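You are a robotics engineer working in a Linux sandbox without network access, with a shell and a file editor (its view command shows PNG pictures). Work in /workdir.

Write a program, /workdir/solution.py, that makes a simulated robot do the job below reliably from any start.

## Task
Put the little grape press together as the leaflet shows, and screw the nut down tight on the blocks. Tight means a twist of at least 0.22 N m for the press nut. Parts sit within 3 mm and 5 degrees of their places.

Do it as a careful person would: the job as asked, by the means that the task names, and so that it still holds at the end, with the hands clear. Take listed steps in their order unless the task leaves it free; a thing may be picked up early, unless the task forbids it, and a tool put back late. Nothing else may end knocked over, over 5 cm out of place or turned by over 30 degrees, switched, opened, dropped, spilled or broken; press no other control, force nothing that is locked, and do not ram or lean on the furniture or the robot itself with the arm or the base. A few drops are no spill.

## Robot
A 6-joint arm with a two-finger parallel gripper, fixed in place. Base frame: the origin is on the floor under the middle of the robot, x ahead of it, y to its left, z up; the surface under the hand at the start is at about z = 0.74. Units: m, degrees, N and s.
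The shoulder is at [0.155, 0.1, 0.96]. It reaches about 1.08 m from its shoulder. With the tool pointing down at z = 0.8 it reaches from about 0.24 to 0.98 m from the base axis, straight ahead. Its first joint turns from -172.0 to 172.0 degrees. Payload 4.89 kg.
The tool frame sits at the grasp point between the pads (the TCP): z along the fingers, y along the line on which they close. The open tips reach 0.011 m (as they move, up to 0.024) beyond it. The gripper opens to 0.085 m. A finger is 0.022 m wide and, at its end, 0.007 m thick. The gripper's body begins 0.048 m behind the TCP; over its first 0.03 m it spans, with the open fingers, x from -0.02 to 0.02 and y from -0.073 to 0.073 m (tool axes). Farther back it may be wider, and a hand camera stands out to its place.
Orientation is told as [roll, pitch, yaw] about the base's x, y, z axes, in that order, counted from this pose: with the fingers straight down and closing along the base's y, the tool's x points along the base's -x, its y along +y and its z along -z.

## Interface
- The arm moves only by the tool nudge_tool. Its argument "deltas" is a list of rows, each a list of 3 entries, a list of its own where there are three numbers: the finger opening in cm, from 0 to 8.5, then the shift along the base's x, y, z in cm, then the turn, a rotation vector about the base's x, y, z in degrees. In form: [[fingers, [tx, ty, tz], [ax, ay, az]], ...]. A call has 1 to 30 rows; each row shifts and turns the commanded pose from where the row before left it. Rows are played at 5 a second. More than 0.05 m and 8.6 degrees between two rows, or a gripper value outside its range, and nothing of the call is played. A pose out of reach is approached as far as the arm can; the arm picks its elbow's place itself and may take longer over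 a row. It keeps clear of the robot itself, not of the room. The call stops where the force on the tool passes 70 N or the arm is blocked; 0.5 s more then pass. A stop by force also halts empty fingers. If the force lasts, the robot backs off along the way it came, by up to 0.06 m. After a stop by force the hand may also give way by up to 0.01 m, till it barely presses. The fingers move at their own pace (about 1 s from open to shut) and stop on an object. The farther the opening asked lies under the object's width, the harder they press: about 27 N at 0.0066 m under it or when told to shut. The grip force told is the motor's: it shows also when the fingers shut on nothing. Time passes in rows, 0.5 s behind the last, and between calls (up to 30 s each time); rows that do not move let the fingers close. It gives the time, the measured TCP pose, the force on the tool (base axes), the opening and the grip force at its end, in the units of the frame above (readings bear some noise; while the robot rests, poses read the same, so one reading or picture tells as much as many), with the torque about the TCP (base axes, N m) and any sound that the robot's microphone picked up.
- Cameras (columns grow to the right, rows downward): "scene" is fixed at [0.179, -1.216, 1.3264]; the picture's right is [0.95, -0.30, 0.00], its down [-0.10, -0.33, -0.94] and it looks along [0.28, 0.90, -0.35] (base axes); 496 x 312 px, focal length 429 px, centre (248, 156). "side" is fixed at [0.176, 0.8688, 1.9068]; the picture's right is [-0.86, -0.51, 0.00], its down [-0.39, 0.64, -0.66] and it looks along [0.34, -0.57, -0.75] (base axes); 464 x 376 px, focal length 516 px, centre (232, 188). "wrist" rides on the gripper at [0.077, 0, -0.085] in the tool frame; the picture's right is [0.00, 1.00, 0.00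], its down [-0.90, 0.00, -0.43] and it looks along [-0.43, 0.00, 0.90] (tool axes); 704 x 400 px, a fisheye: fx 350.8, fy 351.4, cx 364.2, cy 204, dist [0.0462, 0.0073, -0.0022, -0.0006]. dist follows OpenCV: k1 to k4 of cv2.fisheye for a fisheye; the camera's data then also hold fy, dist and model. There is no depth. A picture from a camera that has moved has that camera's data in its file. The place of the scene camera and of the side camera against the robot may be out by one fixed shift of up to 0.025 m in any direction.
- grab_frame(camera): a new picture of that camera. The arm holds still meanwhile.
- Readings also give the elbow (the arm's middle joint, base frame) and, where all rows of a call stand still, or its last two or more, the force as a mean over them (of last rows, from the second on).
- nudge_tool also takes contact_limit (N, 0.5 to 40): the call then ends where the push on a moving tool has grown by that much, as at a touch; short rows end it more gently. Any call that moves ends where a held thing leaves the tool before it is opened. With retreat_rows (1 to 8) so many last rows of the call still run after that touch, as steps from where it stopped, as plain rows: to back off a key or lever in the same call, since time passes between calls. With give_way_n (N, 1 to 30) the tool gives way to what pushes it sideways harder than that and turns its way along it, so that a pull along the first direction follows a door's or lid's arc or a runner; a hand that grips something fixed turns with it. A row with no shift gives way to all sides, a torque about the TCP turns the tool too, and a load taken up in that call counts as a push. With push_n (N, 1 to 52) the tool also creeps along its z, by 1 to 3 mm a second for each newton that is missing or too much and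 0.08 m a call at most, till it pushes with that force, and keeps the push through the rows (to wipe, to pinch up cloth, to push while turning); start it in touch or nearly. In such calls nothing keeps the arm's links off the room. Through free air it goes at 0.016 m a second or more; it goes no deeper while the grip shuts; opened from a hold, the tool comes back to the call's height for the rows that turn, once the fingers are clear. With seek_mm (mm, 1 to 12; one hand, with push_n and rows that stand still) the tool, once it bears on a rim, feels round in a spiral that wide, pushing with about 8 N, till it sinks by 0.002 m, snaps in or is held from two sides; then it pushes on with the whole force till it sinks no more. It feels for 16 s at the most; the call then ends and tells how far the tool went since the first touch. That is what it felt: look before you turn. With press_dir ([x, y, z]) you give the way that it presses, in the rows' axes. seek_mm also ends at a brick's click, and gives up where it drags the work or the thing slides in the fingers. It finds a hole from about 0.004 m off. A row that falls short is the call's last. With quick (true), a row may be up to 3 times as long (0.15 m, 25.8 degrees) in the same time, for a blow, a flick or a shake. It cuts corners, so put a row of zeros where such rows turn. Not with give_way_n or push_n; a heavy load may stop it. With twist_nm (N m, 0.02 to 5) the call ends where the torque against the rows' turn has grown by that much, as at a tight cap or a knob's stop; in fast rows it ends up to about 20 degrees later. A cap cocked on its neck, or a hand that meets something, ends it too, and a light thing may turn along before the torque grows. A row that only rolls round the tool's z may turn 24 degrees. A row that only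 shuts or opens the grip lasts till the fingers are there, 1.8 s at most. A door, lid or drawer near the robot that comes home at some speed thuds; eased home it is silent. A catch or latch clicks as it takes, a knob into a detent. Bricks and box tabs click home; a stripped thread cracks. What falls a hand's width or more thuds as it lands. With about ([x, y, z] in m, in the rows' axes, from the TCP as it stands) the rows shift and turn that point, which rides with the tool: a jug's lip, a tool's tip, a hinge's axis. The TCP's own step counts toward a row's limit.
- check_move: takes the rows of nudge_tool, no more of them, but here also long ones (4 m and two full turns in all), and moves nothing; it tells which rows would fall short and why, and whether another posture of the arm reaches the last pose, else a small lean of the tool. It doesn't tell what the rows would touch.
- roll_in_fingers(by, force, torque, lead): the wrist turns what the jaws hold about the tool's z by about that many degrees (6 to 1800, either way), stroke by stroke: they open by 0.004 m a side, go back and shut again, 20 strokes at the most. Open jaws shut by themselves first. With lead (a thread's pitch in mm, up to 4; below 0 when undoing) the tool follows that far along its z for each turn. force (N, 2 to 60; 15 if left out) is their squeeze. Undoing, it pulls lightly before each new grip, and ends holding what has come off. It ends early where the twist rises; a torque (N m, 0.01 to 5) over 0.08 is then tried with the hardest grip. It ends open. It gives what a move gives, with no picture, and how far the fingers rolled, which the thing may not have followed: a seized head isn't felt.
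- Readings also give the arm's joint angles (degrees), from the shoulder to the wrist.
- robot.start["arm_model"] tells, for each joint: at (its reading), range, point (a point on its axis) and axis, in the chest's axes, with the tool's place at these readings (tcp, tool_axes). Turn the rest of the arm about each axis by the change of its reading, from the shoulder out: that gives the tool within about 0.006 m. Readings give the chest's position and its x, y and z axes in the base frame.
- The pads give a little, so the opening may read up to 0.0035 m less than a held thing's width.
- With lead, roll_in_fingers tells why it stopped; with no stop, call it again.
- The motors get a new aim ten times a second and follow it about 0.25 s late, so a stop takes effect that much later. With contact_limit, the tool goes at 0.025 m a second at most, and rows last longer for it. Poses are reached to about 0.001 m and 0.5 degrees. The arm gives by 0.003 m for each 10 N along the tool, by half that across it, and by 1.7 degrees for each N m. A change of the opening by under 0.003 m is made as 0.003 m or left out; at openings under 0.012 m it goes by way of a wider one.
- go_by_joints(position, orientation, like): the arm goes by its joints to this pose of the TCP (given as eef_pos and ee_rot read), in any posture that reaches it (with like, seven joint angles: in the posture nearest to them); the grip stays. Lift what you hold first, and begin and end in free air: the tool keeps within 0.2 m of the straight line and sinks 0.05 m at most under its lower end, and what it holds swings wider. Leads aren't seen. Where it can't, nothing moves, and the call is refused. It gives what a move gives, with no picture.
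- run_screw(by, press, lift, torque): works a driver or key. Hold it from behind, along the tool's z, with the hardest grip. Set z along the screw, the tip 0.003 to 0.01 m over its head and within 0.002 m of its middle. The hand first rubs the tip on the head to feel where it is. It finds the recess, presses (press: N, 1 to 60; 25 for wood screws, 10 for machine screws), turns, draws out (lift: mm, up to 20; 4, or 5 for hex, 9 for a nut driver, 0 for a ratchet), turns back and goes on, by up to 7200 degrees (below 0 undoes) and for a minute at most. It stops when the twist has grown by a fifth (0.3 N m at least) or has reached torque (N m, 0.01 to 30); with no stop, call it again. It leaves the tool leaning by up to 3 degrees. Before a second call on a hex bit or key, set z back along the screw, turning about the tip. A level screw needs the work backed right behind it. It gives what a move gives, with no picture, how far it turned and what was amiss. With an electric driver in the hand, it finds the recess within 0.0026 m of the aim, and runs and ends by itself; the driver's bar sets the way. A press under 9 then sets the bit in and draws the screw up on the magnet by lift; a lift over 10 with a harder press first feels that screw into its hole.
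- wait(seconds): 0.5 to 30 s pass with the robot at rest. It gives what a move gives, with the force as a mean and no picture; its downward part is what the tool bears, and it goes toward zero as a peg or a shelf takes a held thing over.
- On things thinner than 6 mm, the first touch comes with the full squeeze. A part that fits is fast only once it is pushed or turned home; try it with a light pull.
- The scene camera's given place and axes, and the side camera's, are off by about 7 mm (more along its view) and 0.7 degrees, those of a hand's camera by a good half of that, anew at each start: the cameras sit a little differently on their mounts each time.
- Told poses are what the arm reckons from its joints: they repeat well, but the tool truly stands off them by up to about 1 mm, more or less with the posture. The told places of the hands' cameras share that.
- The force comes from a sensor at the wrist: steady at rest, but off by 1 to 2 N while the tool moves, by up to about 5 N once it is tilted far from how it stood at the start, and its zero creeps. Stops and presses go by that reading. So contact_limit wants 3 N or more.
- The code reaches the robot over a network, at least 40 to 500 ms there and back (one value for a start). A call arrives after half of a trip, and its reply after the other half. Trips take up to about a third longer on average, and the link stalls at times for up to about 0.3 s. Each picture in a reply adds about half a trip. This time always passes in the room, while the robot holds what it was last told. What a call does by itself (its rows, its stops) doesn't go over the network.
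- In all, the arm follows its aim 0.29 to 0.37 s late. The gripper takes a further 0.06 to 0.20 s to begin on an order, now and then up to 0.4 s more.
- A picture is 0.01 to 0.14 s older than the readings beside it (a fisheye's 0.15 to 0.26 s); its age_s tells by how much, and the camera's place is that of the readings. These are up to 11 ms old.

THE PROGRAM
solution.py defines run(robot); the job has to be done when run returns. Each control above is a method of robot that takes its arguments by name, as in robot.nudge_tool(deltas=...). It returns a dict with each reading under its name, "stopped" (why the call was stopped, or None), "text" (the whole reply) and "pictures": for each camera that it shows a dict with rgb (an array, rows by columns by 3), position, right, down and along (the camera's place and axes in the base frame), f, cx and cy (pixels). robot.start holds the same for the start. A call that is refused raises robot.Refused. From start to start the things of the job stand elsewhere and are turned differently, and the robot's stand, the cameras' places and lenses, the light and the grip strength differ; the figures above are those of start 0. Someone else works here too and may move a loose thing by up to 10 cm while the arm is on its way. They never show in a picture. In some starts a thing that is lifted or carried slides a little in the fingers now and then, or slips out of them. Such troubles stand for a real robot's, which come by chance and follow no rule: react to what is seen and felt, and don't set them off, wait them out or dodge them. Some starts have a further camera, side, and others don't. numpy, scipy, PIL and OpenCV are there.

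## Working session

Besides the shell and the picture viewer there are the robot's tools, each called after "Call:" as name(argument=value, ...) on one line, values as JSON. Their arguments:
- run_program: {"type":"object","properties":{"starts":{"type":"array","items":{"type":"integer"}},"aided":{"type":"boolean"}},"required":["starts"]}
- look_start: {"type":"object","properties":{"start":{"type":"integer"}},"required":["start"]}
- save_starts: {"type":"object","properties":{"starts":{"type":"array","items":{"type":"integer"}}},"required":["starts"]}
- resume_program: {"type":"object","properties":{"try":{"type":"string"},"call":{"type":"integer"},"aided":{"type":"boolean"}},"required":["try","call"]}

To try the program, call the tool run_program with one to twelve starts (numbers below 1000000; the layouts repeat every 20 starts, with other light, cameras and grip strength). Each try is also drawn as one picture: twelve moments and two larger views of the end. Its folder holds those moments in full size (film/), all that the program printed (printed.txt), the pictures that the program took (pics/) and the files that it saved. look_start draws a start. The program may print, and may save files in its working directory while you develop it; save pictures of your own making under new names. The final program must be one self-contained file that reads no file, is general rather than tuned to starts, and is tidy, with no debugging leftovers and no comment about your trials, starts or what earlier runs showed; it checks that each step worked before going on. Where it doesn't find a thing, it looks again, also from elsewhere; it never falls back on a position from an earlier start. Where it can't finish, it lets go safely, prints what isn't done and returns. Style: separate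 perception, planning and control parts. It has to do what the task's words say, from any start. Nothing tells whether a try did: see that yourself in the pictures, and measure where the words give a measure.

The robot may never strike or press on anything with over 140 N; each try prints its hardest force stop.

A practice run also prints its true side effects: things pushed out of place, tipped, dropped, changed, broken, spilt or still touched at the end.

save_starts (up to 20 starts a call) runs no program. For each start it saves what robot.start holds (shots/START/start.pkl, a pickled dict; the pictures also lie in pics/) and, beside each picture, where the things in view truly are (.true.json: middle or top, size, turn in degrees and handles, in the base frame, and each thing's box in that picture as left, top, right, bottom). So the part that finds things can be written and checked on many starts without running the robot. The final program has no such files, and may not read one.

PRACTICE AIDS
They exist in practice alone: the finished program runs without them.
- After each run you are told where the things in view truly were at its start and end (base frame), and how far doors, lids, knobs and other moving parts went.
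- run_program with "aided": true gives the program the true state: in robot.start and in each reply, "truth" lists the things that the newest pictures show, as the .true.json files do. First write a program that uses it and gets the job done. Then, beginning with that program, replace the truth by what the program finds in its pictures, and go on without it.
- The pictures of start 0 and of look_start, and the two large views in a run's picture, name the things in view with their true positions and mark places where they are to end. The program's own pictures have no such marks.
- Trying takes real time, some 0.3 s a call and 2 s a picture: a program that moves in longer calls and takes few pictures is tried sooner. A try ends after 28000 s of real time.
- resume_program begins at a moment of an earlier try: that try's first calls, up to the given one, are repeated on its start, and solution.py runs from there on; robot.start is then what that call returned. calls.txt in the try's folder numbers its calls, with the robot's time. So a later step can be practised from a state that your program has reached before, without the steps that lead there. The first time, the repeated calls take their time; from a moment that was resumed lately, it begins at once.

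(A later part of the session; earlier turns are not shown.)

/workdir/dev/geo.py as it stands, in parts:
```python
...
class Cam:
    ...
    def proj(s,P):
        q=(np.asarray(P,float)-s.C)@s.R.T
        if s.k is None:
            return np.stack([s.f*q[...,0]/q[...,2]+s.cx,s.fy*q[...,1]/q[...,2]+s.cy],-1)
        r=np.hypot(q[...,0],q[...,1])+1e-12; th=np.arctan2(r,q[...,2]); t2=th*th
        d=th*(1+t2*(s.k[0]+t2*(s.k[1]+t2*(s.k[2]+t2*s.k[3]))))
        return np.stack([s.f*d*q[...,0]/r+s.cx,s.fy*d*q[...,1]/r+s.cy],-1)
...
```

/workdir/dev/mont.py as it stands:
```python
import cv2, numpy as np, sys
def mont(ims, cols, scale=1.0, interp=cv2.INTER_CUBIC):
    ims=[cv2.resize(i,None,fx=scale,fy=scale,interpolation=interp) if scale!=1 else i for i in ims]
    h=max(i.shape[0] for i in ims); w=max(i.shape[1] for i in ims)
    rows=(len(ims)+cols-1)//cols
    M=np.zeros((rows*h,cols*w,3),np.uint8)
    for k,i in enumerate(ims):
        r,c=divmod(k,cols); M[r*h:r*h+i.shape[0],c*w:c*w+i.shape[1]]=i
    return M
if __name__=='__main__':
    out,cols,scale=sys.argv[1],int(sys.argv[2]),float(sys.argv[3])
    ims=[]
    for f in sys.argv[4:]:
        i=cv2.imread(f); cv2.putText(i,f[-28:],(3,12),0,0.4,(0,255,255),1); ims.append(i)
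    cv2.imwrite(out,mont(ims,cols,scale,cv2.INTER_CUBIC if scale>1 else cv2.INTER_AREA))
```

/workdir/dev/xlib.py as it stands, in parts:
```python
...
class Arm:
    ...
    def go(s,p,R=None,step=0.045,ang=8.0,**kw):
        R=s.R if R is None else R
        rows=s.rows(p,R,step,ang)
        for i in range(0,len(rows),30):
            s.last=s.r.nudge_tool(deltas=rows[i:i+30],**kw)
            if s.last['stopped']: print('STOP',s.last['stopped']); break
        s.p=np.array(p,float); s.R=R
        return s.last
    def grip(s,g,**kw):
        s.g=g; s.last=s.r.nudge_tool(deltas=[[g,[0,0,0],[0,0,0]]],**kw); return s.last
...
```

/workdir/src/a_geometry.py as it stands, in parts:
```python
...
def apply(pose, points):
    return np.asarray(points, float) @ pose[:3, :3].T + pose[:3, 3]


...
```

```bash
cd /workdir; cat dev/xlib.py > solution.py; cat >> solution.py <<'E'
def run(robot):
    a=Arm(robot); sc=robot.start['pictures']['scene']
    t=sc['position']+0.42*sc['along']; t[2]=1.02
    y0=float(np.degrees(np.arctan2(sc['along'][1],sc['along'][0])))
    a.go([0.35,-0.5,1.1]); a.go([t[0],t[1],1.1]); a.grip(1.8); out=[]
    for yaw in (y0+90,y0+180):
        a.go(t,Rot.from_euler('z',yaw,degrees=True)); robot.wait(seconds=.5)
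        r=robot.grab_frame(camera='scene'); out.append((r['pictures']['scene'],a.last['eef_pos'],a.last['ee_rot']))
    pickle.dump(out,open('hand.pkl','wb'))
E
cat > tmp/h.py <<'E'
exec(open('/workdir/dev/meas.py').read())
import glob
ims=[]
for k,(p,e,r) in enumerate(pickle.load(open(sorted(glob.glob('runs/*/hand.pkl'))[-1],'rb'))):
    c=Cam(p); T=np.eye(4); T[:3,:3]=Rotation.from_euler('xyz',r,degrees=True).as_matrix()@np.diag([-1,1,-1]); T[:3,3]=e
    u=np.arange(-.13,.13,.0004); z=np.arange(-.22,.05,.0004); U,Z=np.meshgrid(u,z); P=np.stack([U*(k==0),U*(k==1),Z],-1)
    uv=c.proj(apply(T,P)).astype(np.float32); im=cv2.remap((255*(c.rgb[:,:,::-1]/255)**.55).astype(np.uint8),uv[...,0],uv[...,1],cv2.INTER_CUBIC)
    for a in range(-12,13):
        for b in range(-21,5): cv2.circle(im,(int((a/100+.13)/.0004),int((b/100+.22)/.0004)),2 if a%5==0 and b%5==0 else 1,(0,0,255) if a==0 or b==0 else (0,200,0),-1)
    ims.append(im)
cv2.imwrite('tmp/a.png',mont(ims,2))
E
```

```text
(no output)
```

Call:
run_program(starts=[17], aided=true)

```text
start 17: the program ran to its end; ended at 16 s after 9 calls; force stops 0; side effects: none; picture: runs/006_start17/film.png
truly, at the start (base frame, m): grape press middle [0.42, -0.569, 0.827], turned -129.0 degrees; half board middle [0.282, -0.427, 0.758], turned 14.0 degrees; half board middle [0.093, -0.756, 0.758], turned -167.0 degrees; notched block middle [0.164, -0.505, 0.759], turned 68.0 degrees; notched block middle [-0.017, -0.81, 0.759], turned -82.0 degrees; notched block middle [0.26, -0.722, 0.759], turned -20.0 degrees; notched block middle [0.215, -0.886, 0.759], turned 26.0 degrees; oak stave middle [0.5, -0.201, 0.798], turned -137.0 degrees; oak stave middle [0.462, -0.237, 0.798], turned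 -137.0 degrees; oak stave middle [0.423, -0.272, 0.798], turned -137.0 degrees; oak stave middle [0.53, -0.234, 0.798], turned -137.0 degrees; oak stave middle [0.492, -0.27, 0.798], turned -137.0 degrees; oak stave middle [0.454, -0.305, 0.798], turned -137.0 degrees; oak stave middle [0.561, -0.268, 0.798], turned -137.0 degrees; oak stave middle [0.523, -0.303, 0.798], turned -137.0 degrees; oak stave middle [0.484, -0.338, 0.798], turned -137.0 degrees
truly, at the end (base frame, m): grape press middle [0.42, -0.569, 0.827], turned -129.0 degrees; half board middle [0.282, -0.427, 0.758], turned 14.0 degrees; half board middle [0.093, -0.756, 0.758], turned -167.0 degrees; notched block middle [0.164, -0.505, 0.759], turned 68.0 degrees; notched block middle [-0.017, -0.81, 0.759], turned -82.0 degrees; notched block middle [0.26, -0.722, 0.759], turned -20.0 degrees; notched block middle [0.215, -0.886, 0.759], turned 26.0 degrees; oak stave middle [0.5, -0.201, 0.798], turned -137.0 degrees; oak stave middle [0.462, -0.237, 0.798], turned -137.0 degrees; oak stave middle [0.423, -0.272, 0.798], turned -137.0 degrees; oak stave middle [0.53, -0.234, 0.798], turned -137.0 degrees; oak stave middle [0.492, -0.27, 0.798], turned -137.0 degrees; oak stave middle [0.454, -0.305, 0.798], turned -137.0 degrees; oak stave middle [0.561, -0.268, 0.798], turned -137.0 degrees; oak stave middle [0.523, -0.303, 0.798], turned -137.0 degrees; oak stave middle [0.484, -0.338, 0.798], turned -137.0 degrees
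```

```bash
cd /workdir; python3 tmp/h.py
```

```text
(no output)
```

View /workdir/tmp/a.png

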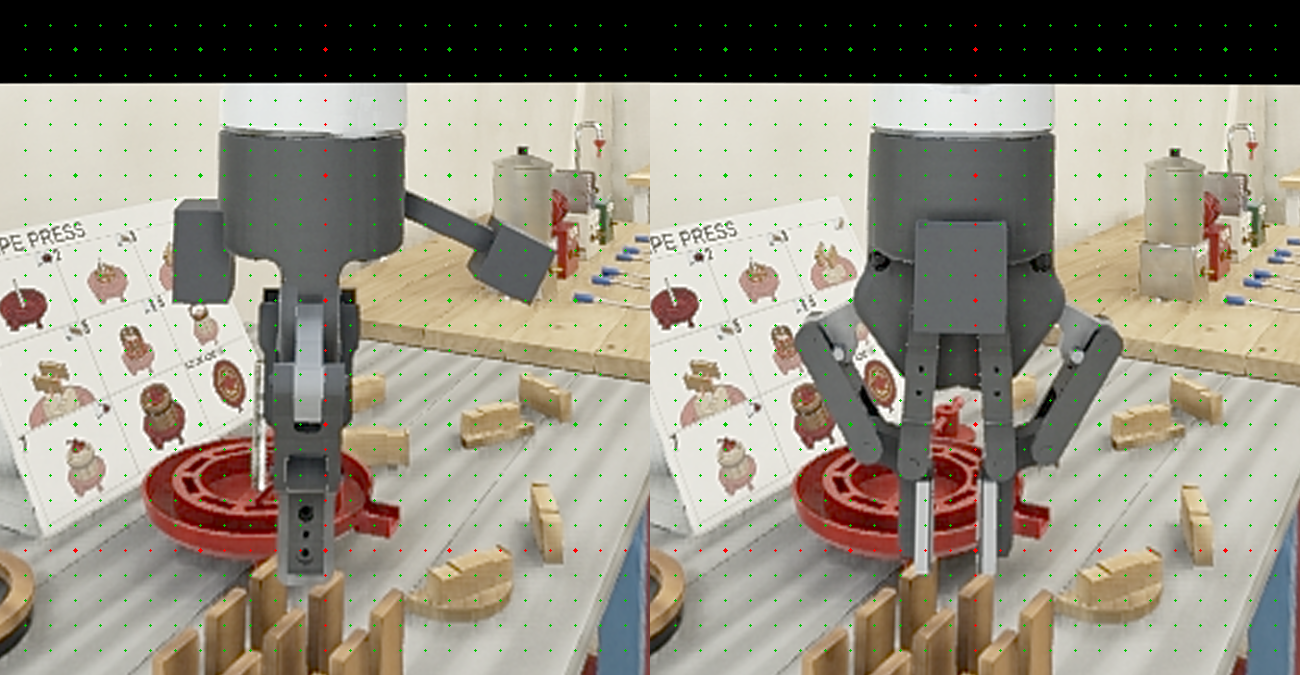

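```bash
cd /workdir; ls; ls dev src runs; cat src/a_geometry.py; cat dev/meas.py
```

```text
dev
pics
runs
shots
solution.py
src
start0
tmp
dev:
geo.py
lay.py
meas.py
mont.py
ortho.py
xlib.py

runs:
002_start0
003_start3
004_start3
005_start3
006_start17

src:
a_geometry.py
"""Assemble the little grape press as its leaflet shows and screw the nut down.

The file has five parts: geometry, models of the parts, perception, planning and control.
Lengths are in metres and angles in degrees unless a name says otherwise.
"""
import itertools

import cv2
import numpy as np
from scipy import ndimage
from scipy.spatial.transform import Rotation

MM = 0.001


# ======================================================================================
# Geometry
# ======================================================================================

def shift(x=0.0, y=0.0, z=0.0):
    pose = np.eye(4)
    pose[:3, 3] = x, y, z
    return pose


def turn(axis, degrees):
    pose = np.eye(4)
    pose[:3, :3] = Rotation.from_euler(axis, degrees, degrees=True).as_matrix()
    return pose


def upright(x, y, z, yaw=0.0):
    return shift(x, y, z) @ turn("z", yaw)


def twist(vector):
    """The pose for three shifts and a rotation vector in radians."""
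    pose = shift(*vector[:3])
    pose[:3, :3] = Rotation.from_rotvec(vector[3:]).as_matrix()
    return pose


def untwist(pose):
    return np.concatenate([pose[:3, 3], Rotation.from_matrix(pose[:3, :3]).as_rotvec()])


def inverse(pose):
    result = np.eye(4)
    result[:3, :3] = pose[:3, :3].T
    result[:3, 3] = -pose[:3, :3].T @ pose[:3, 3]
    return result


def apply(pose, points):
    return np.asarray(points, float) @ pose[:3, :3].T + pose[:3, 3]


def unit(vectors):
    return vectors / (np.linalg.norm(vectors, axis=-1, keepdims=True) + 1e-12)


def wrap(degrees, period=360.0):
    return (degrees + period / 2) % period - period / 2


def yaw_of(pose):
    return float(np.degrees(np.arctan2(pose[1, 0], pose[0, 0])))


def tilt_of(pose):
    return float(np.degrees(np.arccos(np.clip(pose[2, 2], -1, 1))))


def gap(first, second):
    """Distance and angle between two poses."""
    difference = untwist(inverse(first) @ second)
    return float(np.linalg.norm(difference[:3])), float(np.degrees(np.linalg.norm(difference[3:])))


class Solid:
    """A box in its own frame, which may be turned down to a cylinder and bored along its z."""

    def __init__(self, low, high, colour, frame=None, outer=None, inner=None):
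        self.low, self.high = np.array(low, float), np.array(high, float)
        self.colour, self.outer, self.inner = colour, outer, inner
        self.frame = np.eye(4) if frame is None else frame
        self.into = inverse(self.frame)

    @staticmethod
    def _within_radius(eye, rays, radius):
        a = rays[:, 0] ** 2 + rays[:, 1] ** 2 + 1e-15
        b = rays[:, :2] @ eye[:2]
        square = b * b - a * (eye[:2] @ eye[:2] - radius * radius)
        root = np.sqrt(np.maximum(square, 0))
        return np.where(square > 0, (-b - root) / a, np.inf), np.where(square > 0, (-b + root) / a, -np.inf)

    def hit(self, eye, rays, grow=0.0):
        """How far each ray from the eye goes till it enters the solid (inf if it misses)."""
        eye, rays = apply(self.into, eye), rays @ self.into[:3, :3].T
        slope = 1.0 / np.where(np.abs(rays) < 1e-12, 1e-12, rays)
        first, second = (self.low - grow - eye) * slope, (self.high + grow - eye) * slope
        enter, leave = np.minimum(first, second).max(1), np.maximum(first, second).min(1)
        if self.outer:
            near, far = self._within_radius(eye, rays, self.outer + grow)
            enter, leave = np.maximum(enter, near), np.minimum(leave, far)
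        if self.inner:
            near, far = self._within_radius(eye, rays, self.inner - grow)
            enter = np.where((enter > near) & (enter < far), far, enter)
        return np.where((enter < leave) & (enter > 0), enter, np.inf)

    def distance(self, points):
        """Signed distance of points from the solid (a lower bound near rounded corners)."""
        points = apply(self.into, points)
        beyond = np.maximum(self.low - points, points - self.high)
        if self.outer:
            radius = np.hypot(points[:, 0], points[:, 1])
            radial = np.maximum(radius - self.outer, (self.inner or -1.0) - radius)
            beyond = np.stack([np.maximum(radial, beyond[:, :2].max(1)), beyond[:, 2]], 1)
        return np.linalg.norm(np.maximum(beyond, 0), axis=1) + np.minimum(beyond.max(1), 0)


class Shape:
    """A rigid thing: solids that hide and collide, and points along the edges that pictures show."""

    SPACING = 2.0 * MM

    def __init__(self, name):
        self.name = name
        self.solids, self.balls = [], []
        self.points, self.tangents = np.zeros((0, 3)), np.zeros((0, 3))

    def box(self, low, high, colour, frame=None):
        self.solids.append(Solid(low, high, colour, frame))

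    def tube(self, outer, bottom, top, colour, inner=None, frame=None):
        self.solids.append(Solid((-outer, -outer, bottom), (outer, outer, top), colour, frame, outer, inner))

    def _add(self, points, tangents, frame):
        frame = np.eye(4) if frame is None else frame
        self.points = np.vstack([self.points, apply(frame, points)])
        self.tangents = np.vstack([self.tangents, tangents @ frame[:3, :3].T])

    def line(self, start, end, frame=None):
        start, end = np.array(start, float), np.array(end, float)
        length = np.linalg.norm(end - start)
        count = max(1, int(round(length / self.SPACING - 1.03)))
        along = ((np.arange(count) + 1) / (count + 1))[:, None]
        self._add(start + along * (end - start), np.tile((end - start) / length, (count, 1)), frame)

    def loop(self, corners, frame=None):
        for start, end in zip(corners, list(corners[1:]) + [corners[0]]):
            self.line(start, end, frame)

    def rectangle(self, half_x, half_y, z, frame=None):
        self.loop([(-half_x, -half_y, z), (half_x, -half_y, z), (half_x, half_y, z), (-half_x, half_y, z)], frame)

    def arc(self, radius, z, count, start=0.0, end=360.0):
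        angle = np.radians(start + (np.arange(count) + 0.5) / count * (end - start))
        cos, sin = np.cos(angle), np.sin(angle)
        self._add(np.stack([radius * cos, radius * sin, np.full(count, z)], 1),
                  np.stack([-sin, cos, np.zeros(count)], 1), None)

    def edges(self, eye):
        """Edge points and their directions, with the outlines of balls as seen from the eye."""
        points, tangents = [self.points], [self.tangents]
        angle = np.linspace(0, 2 * np.pi, 16, endpoint=False)[:, None]
        for centre, radius in self.balls:
            sight = unit(centre - eye)
            across = unit(np.cross(sight, (1.0, 0.013, 0.0)))
            spokes = np.cos(angle) * across + np.sin(angle) * np.cross(sight, across)
            points.append(centre + radius * spokes)
            tangents.append(np.cross(sight, spokes))
        return np.vstack(points), np.vstack(tangents)

    def bounds(self):
        corners = [apply(solid.frame, list(itertools.product(*zip(solid.low, solid.high)))) for solid in self.solids]
        return np.vstack(corners).min(0), np.vstack(corners).max(0)


class Thing:
    """A shape at a pose."""

    def __init__(self, shape, pose):
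        self.shape, self.pose = shape, np.array(pose)

    @property
    def place(self):
        return self.pose[:3, 3]

    def distance(self, points):
        points = apply(inverse(self.pose), points)
        return np.min([solid.distance(points) for solid in self.shape.solids], axis=0)


def cast(things, eye, rays, grow=0.0):
    """Follow rays into a set of things: the distance to the first hit and the colour met there."""
    depth, colour = np.full(len(rays), np.inf), np.zeros(len(rays), int)
    for thing in things:
        into = inverse(thing.pose)
        local_eye, local_rays = apply(into, eye), rays @ into[:3, :3].T
        for solid in thing.shape.solids:
            reach = solid.hit(local_eye, local_rays, grow)
            nearer = reach < depth
            depth[nearer], colour[nearer] = reach[nearer], solid.colour
    return depth, colour
"""offline measuring of the parts: free shape parameters"""
import sys,pickle
exec(open('/workdir/src/a_geometry.py').read())
sys.path.insert(0,'/workdir/dev')
from geo import Cam
from mont import mont
def mk_block(p):
    s=Shape('block'); L,W,H,a,b,d=[p[k]*MM for k in ('bL','bW','bH','na','nb','nd')]
    prof=[(-L,H),(-b,H),(-b,H-d),(-a,H-d),(-a,H),(a,H),(a,H-d),(b,H-d),(b,H),(L,H)]
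    prof+=[(x,H-z) for x,z in prof[::-1]]
    for y in(-W,W): s.loop([(x,y,z) for x,z in prof])
    for x,z in prof: s.line((x,-W,z),(x,W,z))
    s.box((-L,-W,d),(L,W,H-d),1)
    for x0,x1 in((-L,-b),(-a,a),(b,L)): s.box((x0,-W,0),(x1,W,H),1)
    return s
def mk_board(p):
    s=Shape('board'); R,Y0,T,L,W,YC,H,a,b,d=[p[k]*MM for k in ('hR','hY0','hT','hL','hW','hYC','hH','na','nb','nd')]
    prof=[(-L,T),(-L,H),(-b,H),(-b,H-d),(-a,H-d),(-a,H),(a,H),(a,H-d),(b,H-d),(b,H),(L,H),(L,T)]
    for y in(YC-W,YC+W): s.loop([(x,y,z) for x,z in prof])
    for x,z in prof: s.line((x,YC-W,z),(x,YC+W,z))
    s.box((-L,YC-W,0),(L,YC+W,H-d),1)
    for x0,x1 in((-L,-b),(-a,a),(b,L)): s.box((x0,YC-W,T),(x1,YC+W,H),1)
    s.solids.append(Solid((-R,Y0,0),(R,R,T),1,None,R))
    X=np.sqrt(R*R-Y0*Y0); a0=np.degrees(np.arcsin(Y0/R))
    for z in(0,T): s.arc(R,z,70,a0,180-a0); s.line((-X,Y0,z),(X,Y0,z))
    for x in(-X,X): s.line((x,Y0,0),(x,Y0,T))
    return s
def mk_press(p):
    s=Shape('press'); g=lambda *k:[p[i]*MM for i in k]
    ZR,RI,RO,RS,SX,SY,ZF,ZB,RB,PO,PI,ZP=g('ZR','RI','RO','RS','SX','SY','ZF','ZB','RB','PO','PI','ZP')
    for k in range(9): s.rectangle(SX,SY,ZR,turn('z',40*k)@shift(0,RS,0))
    s.arc(RI,ZR,120); s.arc(RO,ZR,120); s.arc(RI,ZF,60)
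    s.arc(PO,ZP,150,-80,260); s.arc(PI,ZP,150,-80,260)
    for y in(-RB,RB): s.line((-RI+.002,y,ZB),(RI-.002,y,ZB))
    s.tube(RO,.03,ZR,2,RI); s.tube(PO,.03,ZP,2,PI); s.tube(PO,.03,ZF,2); s.box((-RI,-RB,.03),(RI,RB,ZB),2)
    s.tube(.0055,.04,.173,3)
    return s
def mk_hoop(p):
    s=Shape('hoop'); RO,RI,H,H1,BO,BI=[p[k]*MM for k in('oRO','oRI','oH','oH1','oBO','oBI')]
    for z in(H,H1): s.arc(RO,z,120); s.arc(RI,z,120)
    s.arc(BO,0,120); s.arc(BI,0,120)
    s.tube(RO,H1,H,1,RI); s.tube(BO,0,H1,4,BI)
    return s
def mk_nut(p):
    s=Shape('nut'); RF,TF,RH,H,RB,XB,ZB,RBall=[p[k]*MM for k in('nRF','nTF','nRH','nH','nRB','nXB','nZB','nBall')]
    s.arc(RF,0,60); s.arc(RF,TF,60); s.arc(RH,H,40); s.arc(RH,TF,30); s.arc(RB,H,20)
    s.tube(RF,0,TF,2); s.tube(RH,0,H,2)
    s.tube(.004,-XB,XB,2,frame=shift(0,0,ZB)@turn('y',90))
    for x in(-XB,XB): s.balls.append((np.array([x,0,ZB]),RBall)); s.tube(RBall*.7,ZB-RBall*.7,ZB+RBall*.7,2,frame=shift(x,0,0))
    return s
def mk_staves(p):
    s=Shape('staves'); X,Y,Z,DX,DY=[p[k]*MM for k in('sX','sY','sZ','sDX','sDY')]
    for i in(-1,0,1):
        for j in(-1,0,1):
            f=shift(i*DX,j*DY,0); s.rectangle(X,Y,Z,f); s.box((-X,-Y,0),(X,Y,Z),1,f)
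            for x in(-X,X):
                for y in(-Y,Y): s.line((x,y,Z),(x,y,Z-.041),f)
    return s
def mk_pads(p,width=0.0853):
    s=Shape('pads'); X,Y,T,Z1,Z0=[p[k]*MM for k in('pX','pY','pT','pZ1','pZ0')]
    for sg in(1,-1):
        a,b=sg*Y,sg*(Y+T)
        s.box((-X,min(a,b),Z0),(X,max(a,b),Z1),4)
        s.line((X,a,Z0),(X,a,Z1)); s.line((X,b,Z0),(X,b,Z1)); s.line((-X,a,Z0),(-X,a,Z1)); s.line((X,a,Z1),(-X,a,Z1)); s.line((X,a,Z1),(X,b,Z1))
    return s
def mk_hand():
    s=Shape('hand')
    for sg in(1,-1):
        s.box((-.013,min(sg*.041,sg*.056),-.03),(.013,max(sg*.041,sg*.056),.013),4)
        s.box((-.022,min(sg*.035,sg*.075),-.07),(.022,max(sg*.035,sg*.075),-.022),4)
    return s
MK=dict(block=mk_block,board=mk_board,press=mk_press,hoop=mk_hoop,nut=mk_nut,staves=mk_staves,pads=mk_pads)
PAR=dict(bL=43,bW=9,bH=38,na=17.8,nb=38.2,nd=3,hR=54,hY0=7,hT=10,hL=40,hW=9,hYC=28,hH=36,
 ZR=65,RI=55,RO=80,RS=66,SX=18.5,SY=5.5,ZF=45,ZB=51,RB=6.3,PO=109,PI=105,ZP=62,
 oRO=77,oRI=58,oH=24,oH1=14,oBO=76,oBI=73,nRF=33,nTF=5,nRH=14,nH=36,nRB=5.5,nXB=43,nZB=29,nBall=7,
 sX=18,sY=5,sZ=108,sDX=52,sDY=45,pX=11,pY=42.6,pT=7,pZ1=11,pZ0=-26)
_a=np.array([-0.4311,0,0.9023]);_a/=np.linalg.norm(_a)
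MOUNT=np.eye(4); MOUNT[:3,0]=(0,1,0); MOUNT[:3,2]=_a; MOUNT[:3,1]=np.cross(_a,(0,1,0)); MOUNT[:3,3]=(.077,0,-.0838)
class V:
    def __init__(s,p):
        s.c=Cam(p); T=np.eye(4); T[:3,:3]=s.c.R.T; T[:3,3]=s.c.C; s.told=T; s.tool=T@inverse(MOUNT); s.err=np.zeros(6)
        s.img=cv2.GaussianBlur(p['rgb'].astype(np.float32),(0,0),.6); s.rgb=p['rgb']; s.tag=p.get('tag')
    def set(s,dC):
        s.T=s.told@twist(dC)@twist(s.err); s.c.C=s.T[:3,3]; s.c.R=s.T[:3,:3].T; s.tool=s.told@twist(dC)@twist(s.err)@inverse(twist(dC))@inverse(MOUNT)
def search(v,th,occ,L):
    eye=v.T[:3,3]; P,Tg=th.shape.edges(apply(inverse(th.pose),eye)); P=apply(th.pose,P); Tg=Tg@th.pose[:3,:3].T
    d=np.linalg.norm(P-eye,axis=1); rays=(P-eye)/d[:,None]
    ok=cast(occ,eye,rays,-.0003)[0]>d
    uv=v.c.proj(P); t=v.c.proj(P+Tg*1e-4)-uv; sc=np.linalg.norm(t,axis=1)/1e-4*d/350; t=unit(t); n=np.stack([-t[:,1],t[:,0]],1)
    ok&=(uv[:,0]>L+2)&(uv[:,0]<701-L)&(uv[:,1]>L+2)&(uv[:,1]<397-L)&(sc>.25)&(d<.36)
    idx=np.where(ok)[0]
    if len(idx)==0: return idx,uv[idx],n[idx]
    uv,t,n=uv[idx],t[idx],n[idx]
    o=np.arange(-L-1,L+1.01,.5); prof=0
    for a in(-1.5,0,1.5):
        g=(uv[:,None]+o[None,:,None]*n[:,None]+a*t[:,None]).astype(np.float32)
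        prof=prof+cv2.remap(v.img,g[...,0],g[...,1],cv2.INTER_CUBIC)/3
    G=np.linalg.norm(prof[:,2:]-prof[:,:-2],axis=2); o=o[1:-1]
    pk=(G[:,1:-1]>G[:,:-2])&(G[:,1:-1]>=G[:,2:])&(G[:,1:-1]>5)
    S=pk*np.sqrt(G[:,1:-1])*np.exp(-.5*(o[1:-1]/L)**2*2); k=S.argmax(1)+1; r=np.arange(len(k)); good=S.max(1)>0
    a,b,c=G[r,k-1],G[r,k],G[r,k+1]; off=o[k]+.5*.5*(a-c)/(a-2*b+c-1e-9)
    return idx[good],(uv+off[:,None]*n)[good],n[good]
def solve(views,items,par,free,dC,Ls,verbose=True,verr=True,fixcam=False):
    "items: list of [kind,pose or None(hand),views idx]"
    hand=mk_hand()
    for L in Ls:
        shapes={k:MK[k](par) for k in set(i[0] for i in items)}
        dsh={}
        for f in free:
            q=dict(par); q[f]+=1e-3
            for k in shapes:
                s2=MK[k](q)
                if s2.points.shape==shapes[k].points.shape and (not np.allclose(s2.points,shapes[k].points,atol=1e-10,rtol=0) or any(abs(a[1]-b[1])+abs(a[0]-b[0]).sum()>0 for a,b in zip(s2.balls,shapes[k].balls))): dsh[f,k]=s2
        N=6+3*len(items)+len(free)+6*len(views); H=np.zeros((N,N)); b=np.zeros(N); stats={}
        for vi,v in enumerate(views):
            v.set(dC); world=[Thing(shapes[k],T) for k,T,_ in items if T is not None]; v.marks=[]
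            for ii,(k,T,vs) in enumerate(items):
                if vs is not None and vi not in vs: continue
                th=Thing(shapes[k],v.tool if T is None else T)
                idx,q,n=search(v,th,[th] if T is None else world+[Thing(hand,v.tool)],L)
                if len(idx)<5: continue
                eye=apply(inverse(th.pose),v.T[:3,3]); Pl=th.shape.edges(eye)[0][idx]; P=apply(th.pose,Pl); uv=v.c.proj(P)
                r=((uv-q)*n).sum(1); g=np.stack([((v.c.proj(P+e*1e-6)-uv)*n).sum(1)/1e-6 for e in np.eye(3)],1)
                J=np.zeros((len(r),N)); R=v.T[:3,:3]; Jc=-np.hstack([g@R,np.cross(P-v.T[:3,3],g)@R]); J[:,:6]=Jc
                if T is not None:
                    J[:,6+3*ii:8+3*ii]=g[:,:2]; J[:,8+3*ii]=np.cross(P-T[:3,3],g)[:,2]; o=6+3*len(items)+len(free)+6*vi; J[:,o:o+6]=Jc
                for fi,f in enumerate(free):
                    if (f,k) in dsh: J[:,6+3*len(items)+fi]=(((dsh[f,k].edges(eye)[0][idx]-Pl)@th.pose[:3,:3].T)*g).sum(1)/1e-3
                w=1/(1+(r/max(.4,L/5))**2)**1.5/(1.0**2)
                H+=J.T@(J*w[:,None]); b+=J.T@(w*r); stats.setdefault(k,[]).extend(r); v.marks.append((uv,q,r))
        pr=np.zeros(N); x=np.zeros(N); pr[:6]=1/np.array([.004]*3+[.008]*3)**2*(1e8 if fixcam else 1); x[:6]=0 if fixcam else dC; pr[6:6+3*len(items)]=1e2; pr[6+3*len(items):]=1/.7**2
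        for vi,v in enumerate(views):
            o=6+3*len(items)+len(free)+6*vi; pr[o:o+6]=1/np.array([.0002]*3+[.0005]*3)**2*(1 if verr else 1e4); x[o:o+6]=v.err
        dx=-np.linalg.solve(H+np.diag(pr),b+pr*x); dC=dC+dx[:6]
        for ii,it in enumerate(items):
            if it[1] is not None: T=it[1]; it[1]=upright(T[0,3]+dx[6+3*ii],T[1,3]+dx[7+3*ii],T[2,3],yaw_of(T)+np.degrees(dx[8+3*ii]))
        for fi,f in enumerate(free): par[f]+=dx[6+3*len(items)+fi]
        for vi,v in enumerate(views): o=6+3*len(items)+len(free)+6*vi; v.err=v.err+dx[o:o+6]
    if verbose:
        print('dC',(dC[:3]*1e3).round(2),np.degrees(dC[3:]).round(2),{k:(len(r),round(float(np.median(np.abs(r))),2)) for k,r in stats.items()})
        print({f:round(float(par[f]),2) for f in free})
        print([(k,T[:2,3].round(4).tolist(),round(yaw_of(T),2)) for k,T,_ in items if T is not None])
    return dC
def draw(v,sc=3,box=None):
    im=cv2.resize(v.rgb[:,:,::-1],None,fx=sc,fy=sc,interpolation=cv2.INTER_CUBIC)
    for uv,q,r in v.marks:
        for p,e in zip(uv,r): cv2.circle(im,tuple(int(round((c+.5)*sc-.5)) for c in p),1,(0,255,0) if abs(e)<.7 else (255,0,255),-1)
    if box: im=im[box[1]*sc:box[3]*sc,box[0]*sc:box[2]*sc]
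    return im
```

```bash
cd /workdir; cat dev/geo.py dev/xlib.py dev/mont.py; cat solution.py | head -80; cat shots/0/*.true.json 2>/dev/null | head -30; ls shots/0 shots/0/pics
```

```text
import numpy as np, cv2
from scipy.spatial.transform import Rotation as Rot
class Cam:
    def __init__(s,p):
        s.C=np.array(p['position'],float)
        R=np.array([p['right'],p['down'],p['along']],float)
        u,_,vt=np.linalg.svd(R); s.R=u@vt
        s.f=p['f']; s.fy=p.get('fy',p['f']); s.cx=p['cx']; s.cy=p['cy']
        s.k=np.array(p['dist'],float) if p.get('model')=='fisheye' else None
        s.rgb=p.get('rgb')
    def proj(s,P):
        q=(np.asarray(P,float)-s.C)@s.R.T
        if s.k is None:
            return np.stack([s.f*q[...,0]/q[...,2]+s.cx,s.fy*q[...,1]/q[...,2]+s.cy],-1)
        r=np.hypot(q[...,0],q[...,1])+1e-12; th=np.arctan2(r,q[...,2]); t2=th*th
        d=th*(1+t2*(s.k[0]+t2*(s.k[1]+t2*(s.k[2]+t2*s.k[3]))))
        return np.stack([s.f*d*q[...,0]/r+s.cx,s.fy*d*q[...,1]/r+s.cy],-1)
    def ray(s,uv):
        uv=np.asarray(uv,float); x=(uv[...,0]-s.cx)/s.f; y=(uv[...,1]-s.cy)/s.fy
        if s.k is None: d=np.stack([x,y,np.ones_like(x)],-1)
        else:
            rd=np.hypot(x,y)+1e-12; th=rd.copy()
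            for _ in range(8):
                t2=th*th; th=rd/(1+t2*(s.k[0]+t2*(s.k[1]+t2*(s.k[2]+t2*s.k[3]))))
            d=np.stack([np.sin(th)*x/rd,np.sin(th)*y/rd,np.cos(th)],-1)
        d=d@s.R; return d/np.linalg.norm(d,axis=-1,keepdims=True)
    def onz(s,uv,z):
        d=s.ray(uv); return s.C+d*((z-s.C[2])/d[...,2])[...,None]
def tri(cams,uvs):
    A=np.zeros((3,3));b=np.zeros(3)
    for c,uv in zip(cams,uvs):
        d=c.ray(uv);M=np.eye(3)-np.outer(d,d);A+=M;b+=M@c.C
    return np.linalg.solve(A,b)
import numpy as np, cv2, pickle
from scipy.spatial.transform import Rotation as Rot
R0=np.diag([-1.,1,-1])
CAMP=np.array([0.077,0,-0.085]); CAMA=np.array([-0.431,0,0.9024])
class Arm:
    def __init__(s,robot):
        s.r=robot; s.last=robot.start; s.p=np.array(robot.start['eef_pos'],float)
        s.R=Rot.from_euler('xyz',robot.start['ee_rot'],degrees=True); s.g=8.5; s.n=0; s.shots=[]
    def rows(s,p,R,step=0.045,ang=8.0):
        d=np.array(p)-s.p; rv=(R*s.R.inv()).as_rotvec(degrees=True)
        n=max(1,int(np.ceil(max(np.linalg.norm(d)/step,np.linalg.norm(rv)/ang))))
        return [[s.g,list(map(float,d*100/n)),list(map(float,rv/n))] for _ in range(n)]
    def go(s,p,R=None,step=0.045,ang=8.0,**kw):
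        R=s.R if R is None else R
        rows=s.rows(p,R,step,ang)
        for i in range(0,len(rows),30):
            s.last=s.r.nudge_tool(deltas=rows[i:i+30],**kw)
            if s.last['stopped']: print('STOP',s.last['stopped']); break
        s.p=np.array(p,float); s.R=R
        return s.last
    def grip(s,g,**kw):
        s.g=g; s.last=s.r.nudge_tool(deltas=[[g,[0,0,0],[0,0,0]]],**kw); return s.last
    def look(s,target,dist,yaw,tilt):
        "camera axis tilt from the vertical"
        R=Rot.from_euler('z',yaw,degrees=True)*Rot.from_euler('y',-(tilt-25.5),degrees=True)
        M=R.as_matrix()@R0
        C=np.array(target)-dist*(M@CAMA)
        return C-M@CAMP,R
    def snap(s,tag):
        r=s.r.grab_frame(camera='wrist'); p=dict(r['pictures']['wrist']); p['tag']=tag
        p['eef_pos']=s.last['eef_pos']; p['ee_rot']=s.last['ee_rot']; p['truth']=r.get('truth')
        s.shots.append(p); return r
    def save(s): pickle.dump(s.shots,open('shots.pkl','wb'))
import cv2, numpy as np, sys
def mont(ims, cols, scale=1.0, interp=cv2.INTER_CUBIC):
    ims=[cv2.resize(i,None,fx=scale,fy=scale,interpolation=interp) if scale!=1 else i for i in ims]
    h=max(i.shape[0] for i in ims); w=max(i.shape[1] for i in ims)
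    rows=(len(ims)+cols-1)//cols
    M=np.zeros((rows*h,cols*w,3),np.uint8)
    for k,i in enumerate(ims):
        r,c=divmod(k,cols); M[r*h:r*h+i.shape[0],c*w:c*w+i.shape[1]]=i
    return M
if __name__=='__main__':
    out,cols,scale=sys.argv[1],int(sys.argv[2]),float(sys.argv[3])
    ims=[]
    for f in sys.argv[4:]:
        i=cv2.imread(f); cv2.putText(i,f[-28:],(3,12),0,0.4,(0,255,255),1); ims.append(i)
    cv2.imwrite(out,mont(ims,cols,scale,cv2.INTER_CUBIC if scale>1 else cv2.INTER_AREA))
import numpy as np, cv2, pickle
from scipy.spatial.transform import Rotation as Rot
R0=np.diag([-1.,1,-1])
CAMP=np.array([0.077,0,-0.085]); CAMA=np.array([-0.431,0,0.9024])
class Arm:
    def __init__(s,robot):
        s.r=robot; s.last=robot.start; s.p=np.array(robot.start['eef_pos'],float)
        s.R=Rot.from_euler('xyz',robot.start['ee_rot'],degrees=True); s.g=8.5; s.n=0; s.shots=[]
    def rows(s,p,R,step=0.045,ang=8.0):
        d=np.array(p)-s.p; rv=(R*s.R.inv()).as_rotvec(degrees=True)
        n=max(1,int(np.ceil(max(np.linalg.norm(d)/step,np.linalg.norm(rv)/ang))))
        return [[s.g,list(map(float,d*100/n)),list(map(float,rv/n))] for _ in range(n)]
    def go(s,p,R=None,step=0.045,ang=8.0,**kw):
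        R=s.R if R is None else R
        rows=s.rows(p,R,step,ang)
        for i in range(0,len(rows),30):
            s.last=s.r.nudge_tool(deltas=rows[i:i+30],**kw)
            if s.last['stopped']: print('STOP',s.last['stopped']); break
        s.p=np.array(p,float); s.R=R
        return s.last
    def grip(s,g,**kw):
        s.g=g; s.last=s.r.nudge_tool(deltas=[[g,[0,0,0],[0,0,0]]],**kw); return s.last
    def look(s,target,dist,yaw,tilt):
        "camera axis tilt from the vertical"
        R=Rot.from_euler('z',yaw,degrees=True)*Rot.from_euler('y',-(tilt-25.5),degrees=True)
        M=R.as_matrix()@R0
        C=np.array(target)-dist*(M@CAMA)
        return C-M@CAMP,R
    def snap(s,tag):
        r=s.r.grab_frame(camera='wrist'); p=dict(r['pictures']['wrist']); p['tag']=tag
        p['eef_pos']=s.last['eef_pos']; p['ee_rot']=s.last['ee_rot']; p['truth']=r.get('truth')
        s.shots.append(p); return r
    def save(s): pickle.dump(s.shots,open('shots.pkl','wb'))
def run(robot):
    a=Arm(robot); sc=robot.start['pictures']['scene']
    t=sc['position']+0.42*sc['along']; t[2]=1.02
    y0=float(np.degrees(np.arctan2(sc['along'][1],sc['along'][0])))
    a.go([0.35,-0.5,1.1]); a.go([t[0],t[1],1.1]); a.grip(1.8); out=[]
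    for yaw in (y0+90,y0+180):
        a.go(t,Rot.from_euler('z',yaw,degrees=True)); robot.wait(seconds=.5)
        r=robot.grab_frame(camera='scene'); out.append((r['pictures']['scene'],a.last['eef_pos'],a.last['ee_rot']))
    pickle.dump(out,open('hand.pkl','wb'))
shots/0:
pics
start.pkl

shots/0/pics:
000_scene.json
000_scene.png
000_scene.true.json
000_side.json
000_side.png
000_side.true.json
000_wrist.json
000_wrist.png
000_wrist.true.json
```

View /workdir/start0/pics/000_side.png

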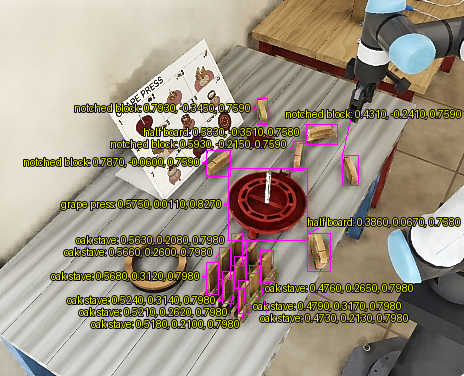

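```bash
cd /workdir; python3 - <<'E'
import pickle,sys,cv2,numpy as np
sys.path.insert(0,'dev')
from mont import mont
S=pickle.load(open('runs/003_start3/shots.pkl','rb'))
print([s['tag'] for s in S])
ims=[s['rgb'][:,:,::-1].copy() for s in S]
cv2.imwrite('tmp/v.png',mont([ims[i] for i in (0,3,8,12,16,20)],2,1.0))
st=pickle.load(open('shots/0/start.pkl','rb'))
print(st.keys()); print(st['arm_model'])
E
cat shots/0/pics/000_scene.true.json | head -c 1500
```

```text
['board 0.17 0 0', 'board 0.17 0 25', 'board 0.18 -85 50', 'board 0.18 85 50', 'board 0.17 85 25', 'board 0.18 0 50', 'block 0.17 0 0', 'block 0.17 16 25', 'block 0.18 16 55', 'block 0.18 -74 45', 'nut 0.17 0 0', 'nut 0.17 0 25', 'nut 0.19 -20 55', 'nut 0.19 70 50', 'press 0.23 0 0', 'press 0.25 0 25', 'press 0.26 0 50', 'press 0.25 90 25', 'press 0.26 90 50', 'press 0.25 -90 25', 'press 0.25 -45 40', 'hoop 0.22 0 0', 'hoop 0.22 0 25', 'hoop 0.24 -70 55', 'hoop 0.2 -70 25', 'rack 0.2 0 0', 'rack 0.2 0 25', 'rack 0.24 0 50', 'rack 0.24 -93 50', 'rack 0.2 -93 20']
dict_keys(['stopped', 'text', 'time_s', 'eef_pos', 'ee_rot', 'wrist_force', 'torque', 'gripper_width', 'grasp_force', 'joint angles', 'elbow', 'chest position', 'chest axes', 'pictures', 'arm_model'])
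{'at': [-43.57, -15.42, 0.0, 115.44, 100.01, 90.01, -43.59], 'range': [[-170.0, 170.0], [-95.0, 112.0], [0.0, 0.0], [2.0, 164.0], [-66.0, 273.0], [-170.0, 170.0], [-175.0, 175.0]], 'point': [[0.06, 0.0, 0.0], [0.1551, 0.1, 0.0], [0.1551, 0.1, 0.0], [-0.0171, 0.083, 0.4097], [0.2626, -0.1831, 0.3415], [0.3502, -0.0911, 0.3415], [0.4226, -0.16, 0.2415]], 'axis': [[0.0, 0.0, 1.0], [0.6892, 0.7245, 0.0], [0.0, 0.0, 0.0], [0.6892, 0.7245, 0.0], [-0.6892, -0.7245, 0.0], [-0.7245, 0.6893, 0.0001], [-0.0002, 0.0, -1.0]], 'slides': [False, False, False, False, False, False, False], 'tcp': [0.4226, -0.16, 0.0995], 'tool_axes': [[-1.0, -0.0004, 0.0002], [-0.0004, 1.0, 0.0], [-0.0002, 0.0, -1.0]]}
{"time_s": 0.0, "things": [{"name": "grape press", "centre": [0.575, 0.011, 0.827], "size": [0.218, 0.244, 0.173], "yaw": 4.0, "tilt": 0, "foot_top_z": [0.74, 0.913], "box": [218, 131, 285, 191]}, {"name": "half board", "centre": [0.386, 0.067, 0.758], "size": [0.108, 0.047, 0.036], "yaw": 128.0, "tilt": 0, "foot_top_z": [0.74, 0.776], "box": [183, 168, 210, 186]}, {"name": "half board", "centre": [0.583, -0.351, 0.758], "size": [0.108, 0.047, 0.036], "yaw": -131.0, "tilt": 0, "foot_top_z": [0.74, 0.776], "box": [283, 217, 308, 245]}, {"name": "notched block", "centre": [0.593, -0.215, 0.759], "size": [0.086, 0.018, 0.038], "yaw": 111.0, "tilt": 0, "foot_top_z": [0.74, 0.778], "box": [271, 194, 296, 219]}, {"name": "notched block", "centre": [0.431, -0.241, 0.759], "size": [0.086, 0.018, 0.038], "yaw": 130.0, "tilt": 0, "foot_top_z": [0.74, 0.778], "box": [215, 207, 245, 230]}, {"name": "notched block", "centre": [0.787, -0.06, 0.759], "size": [0.086, 0.018, 0.038], "yaw": 78.0, "tilt": 0, "foot_top_z": [0.74, 0.778], "box": [315, 168, 328, 189]}, {"name": "notched block", "centre": [0.793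, -0.345, 0.759], "size": [0.086, 0.018, 0.038], "yaw": 130.0, "tilt": 0, "foot_top_z": [0.74, 0.778], "box": [353, 207, 388, 230]}, {"name": "oak stave", "centre": [0.479, 0.317, 0.798], "size": [0.036, 0.01, 0.1], "yaw": -93.0, "tilt": 0, "foot_top_z": [0.748, 0.848], "box": [203, 127, 207, 152]}, {"name": "oak stave", "centre": [0.476, 0.265, 0.798], "size": [0.036, 0.01, 0.1], "yaw": -93
```

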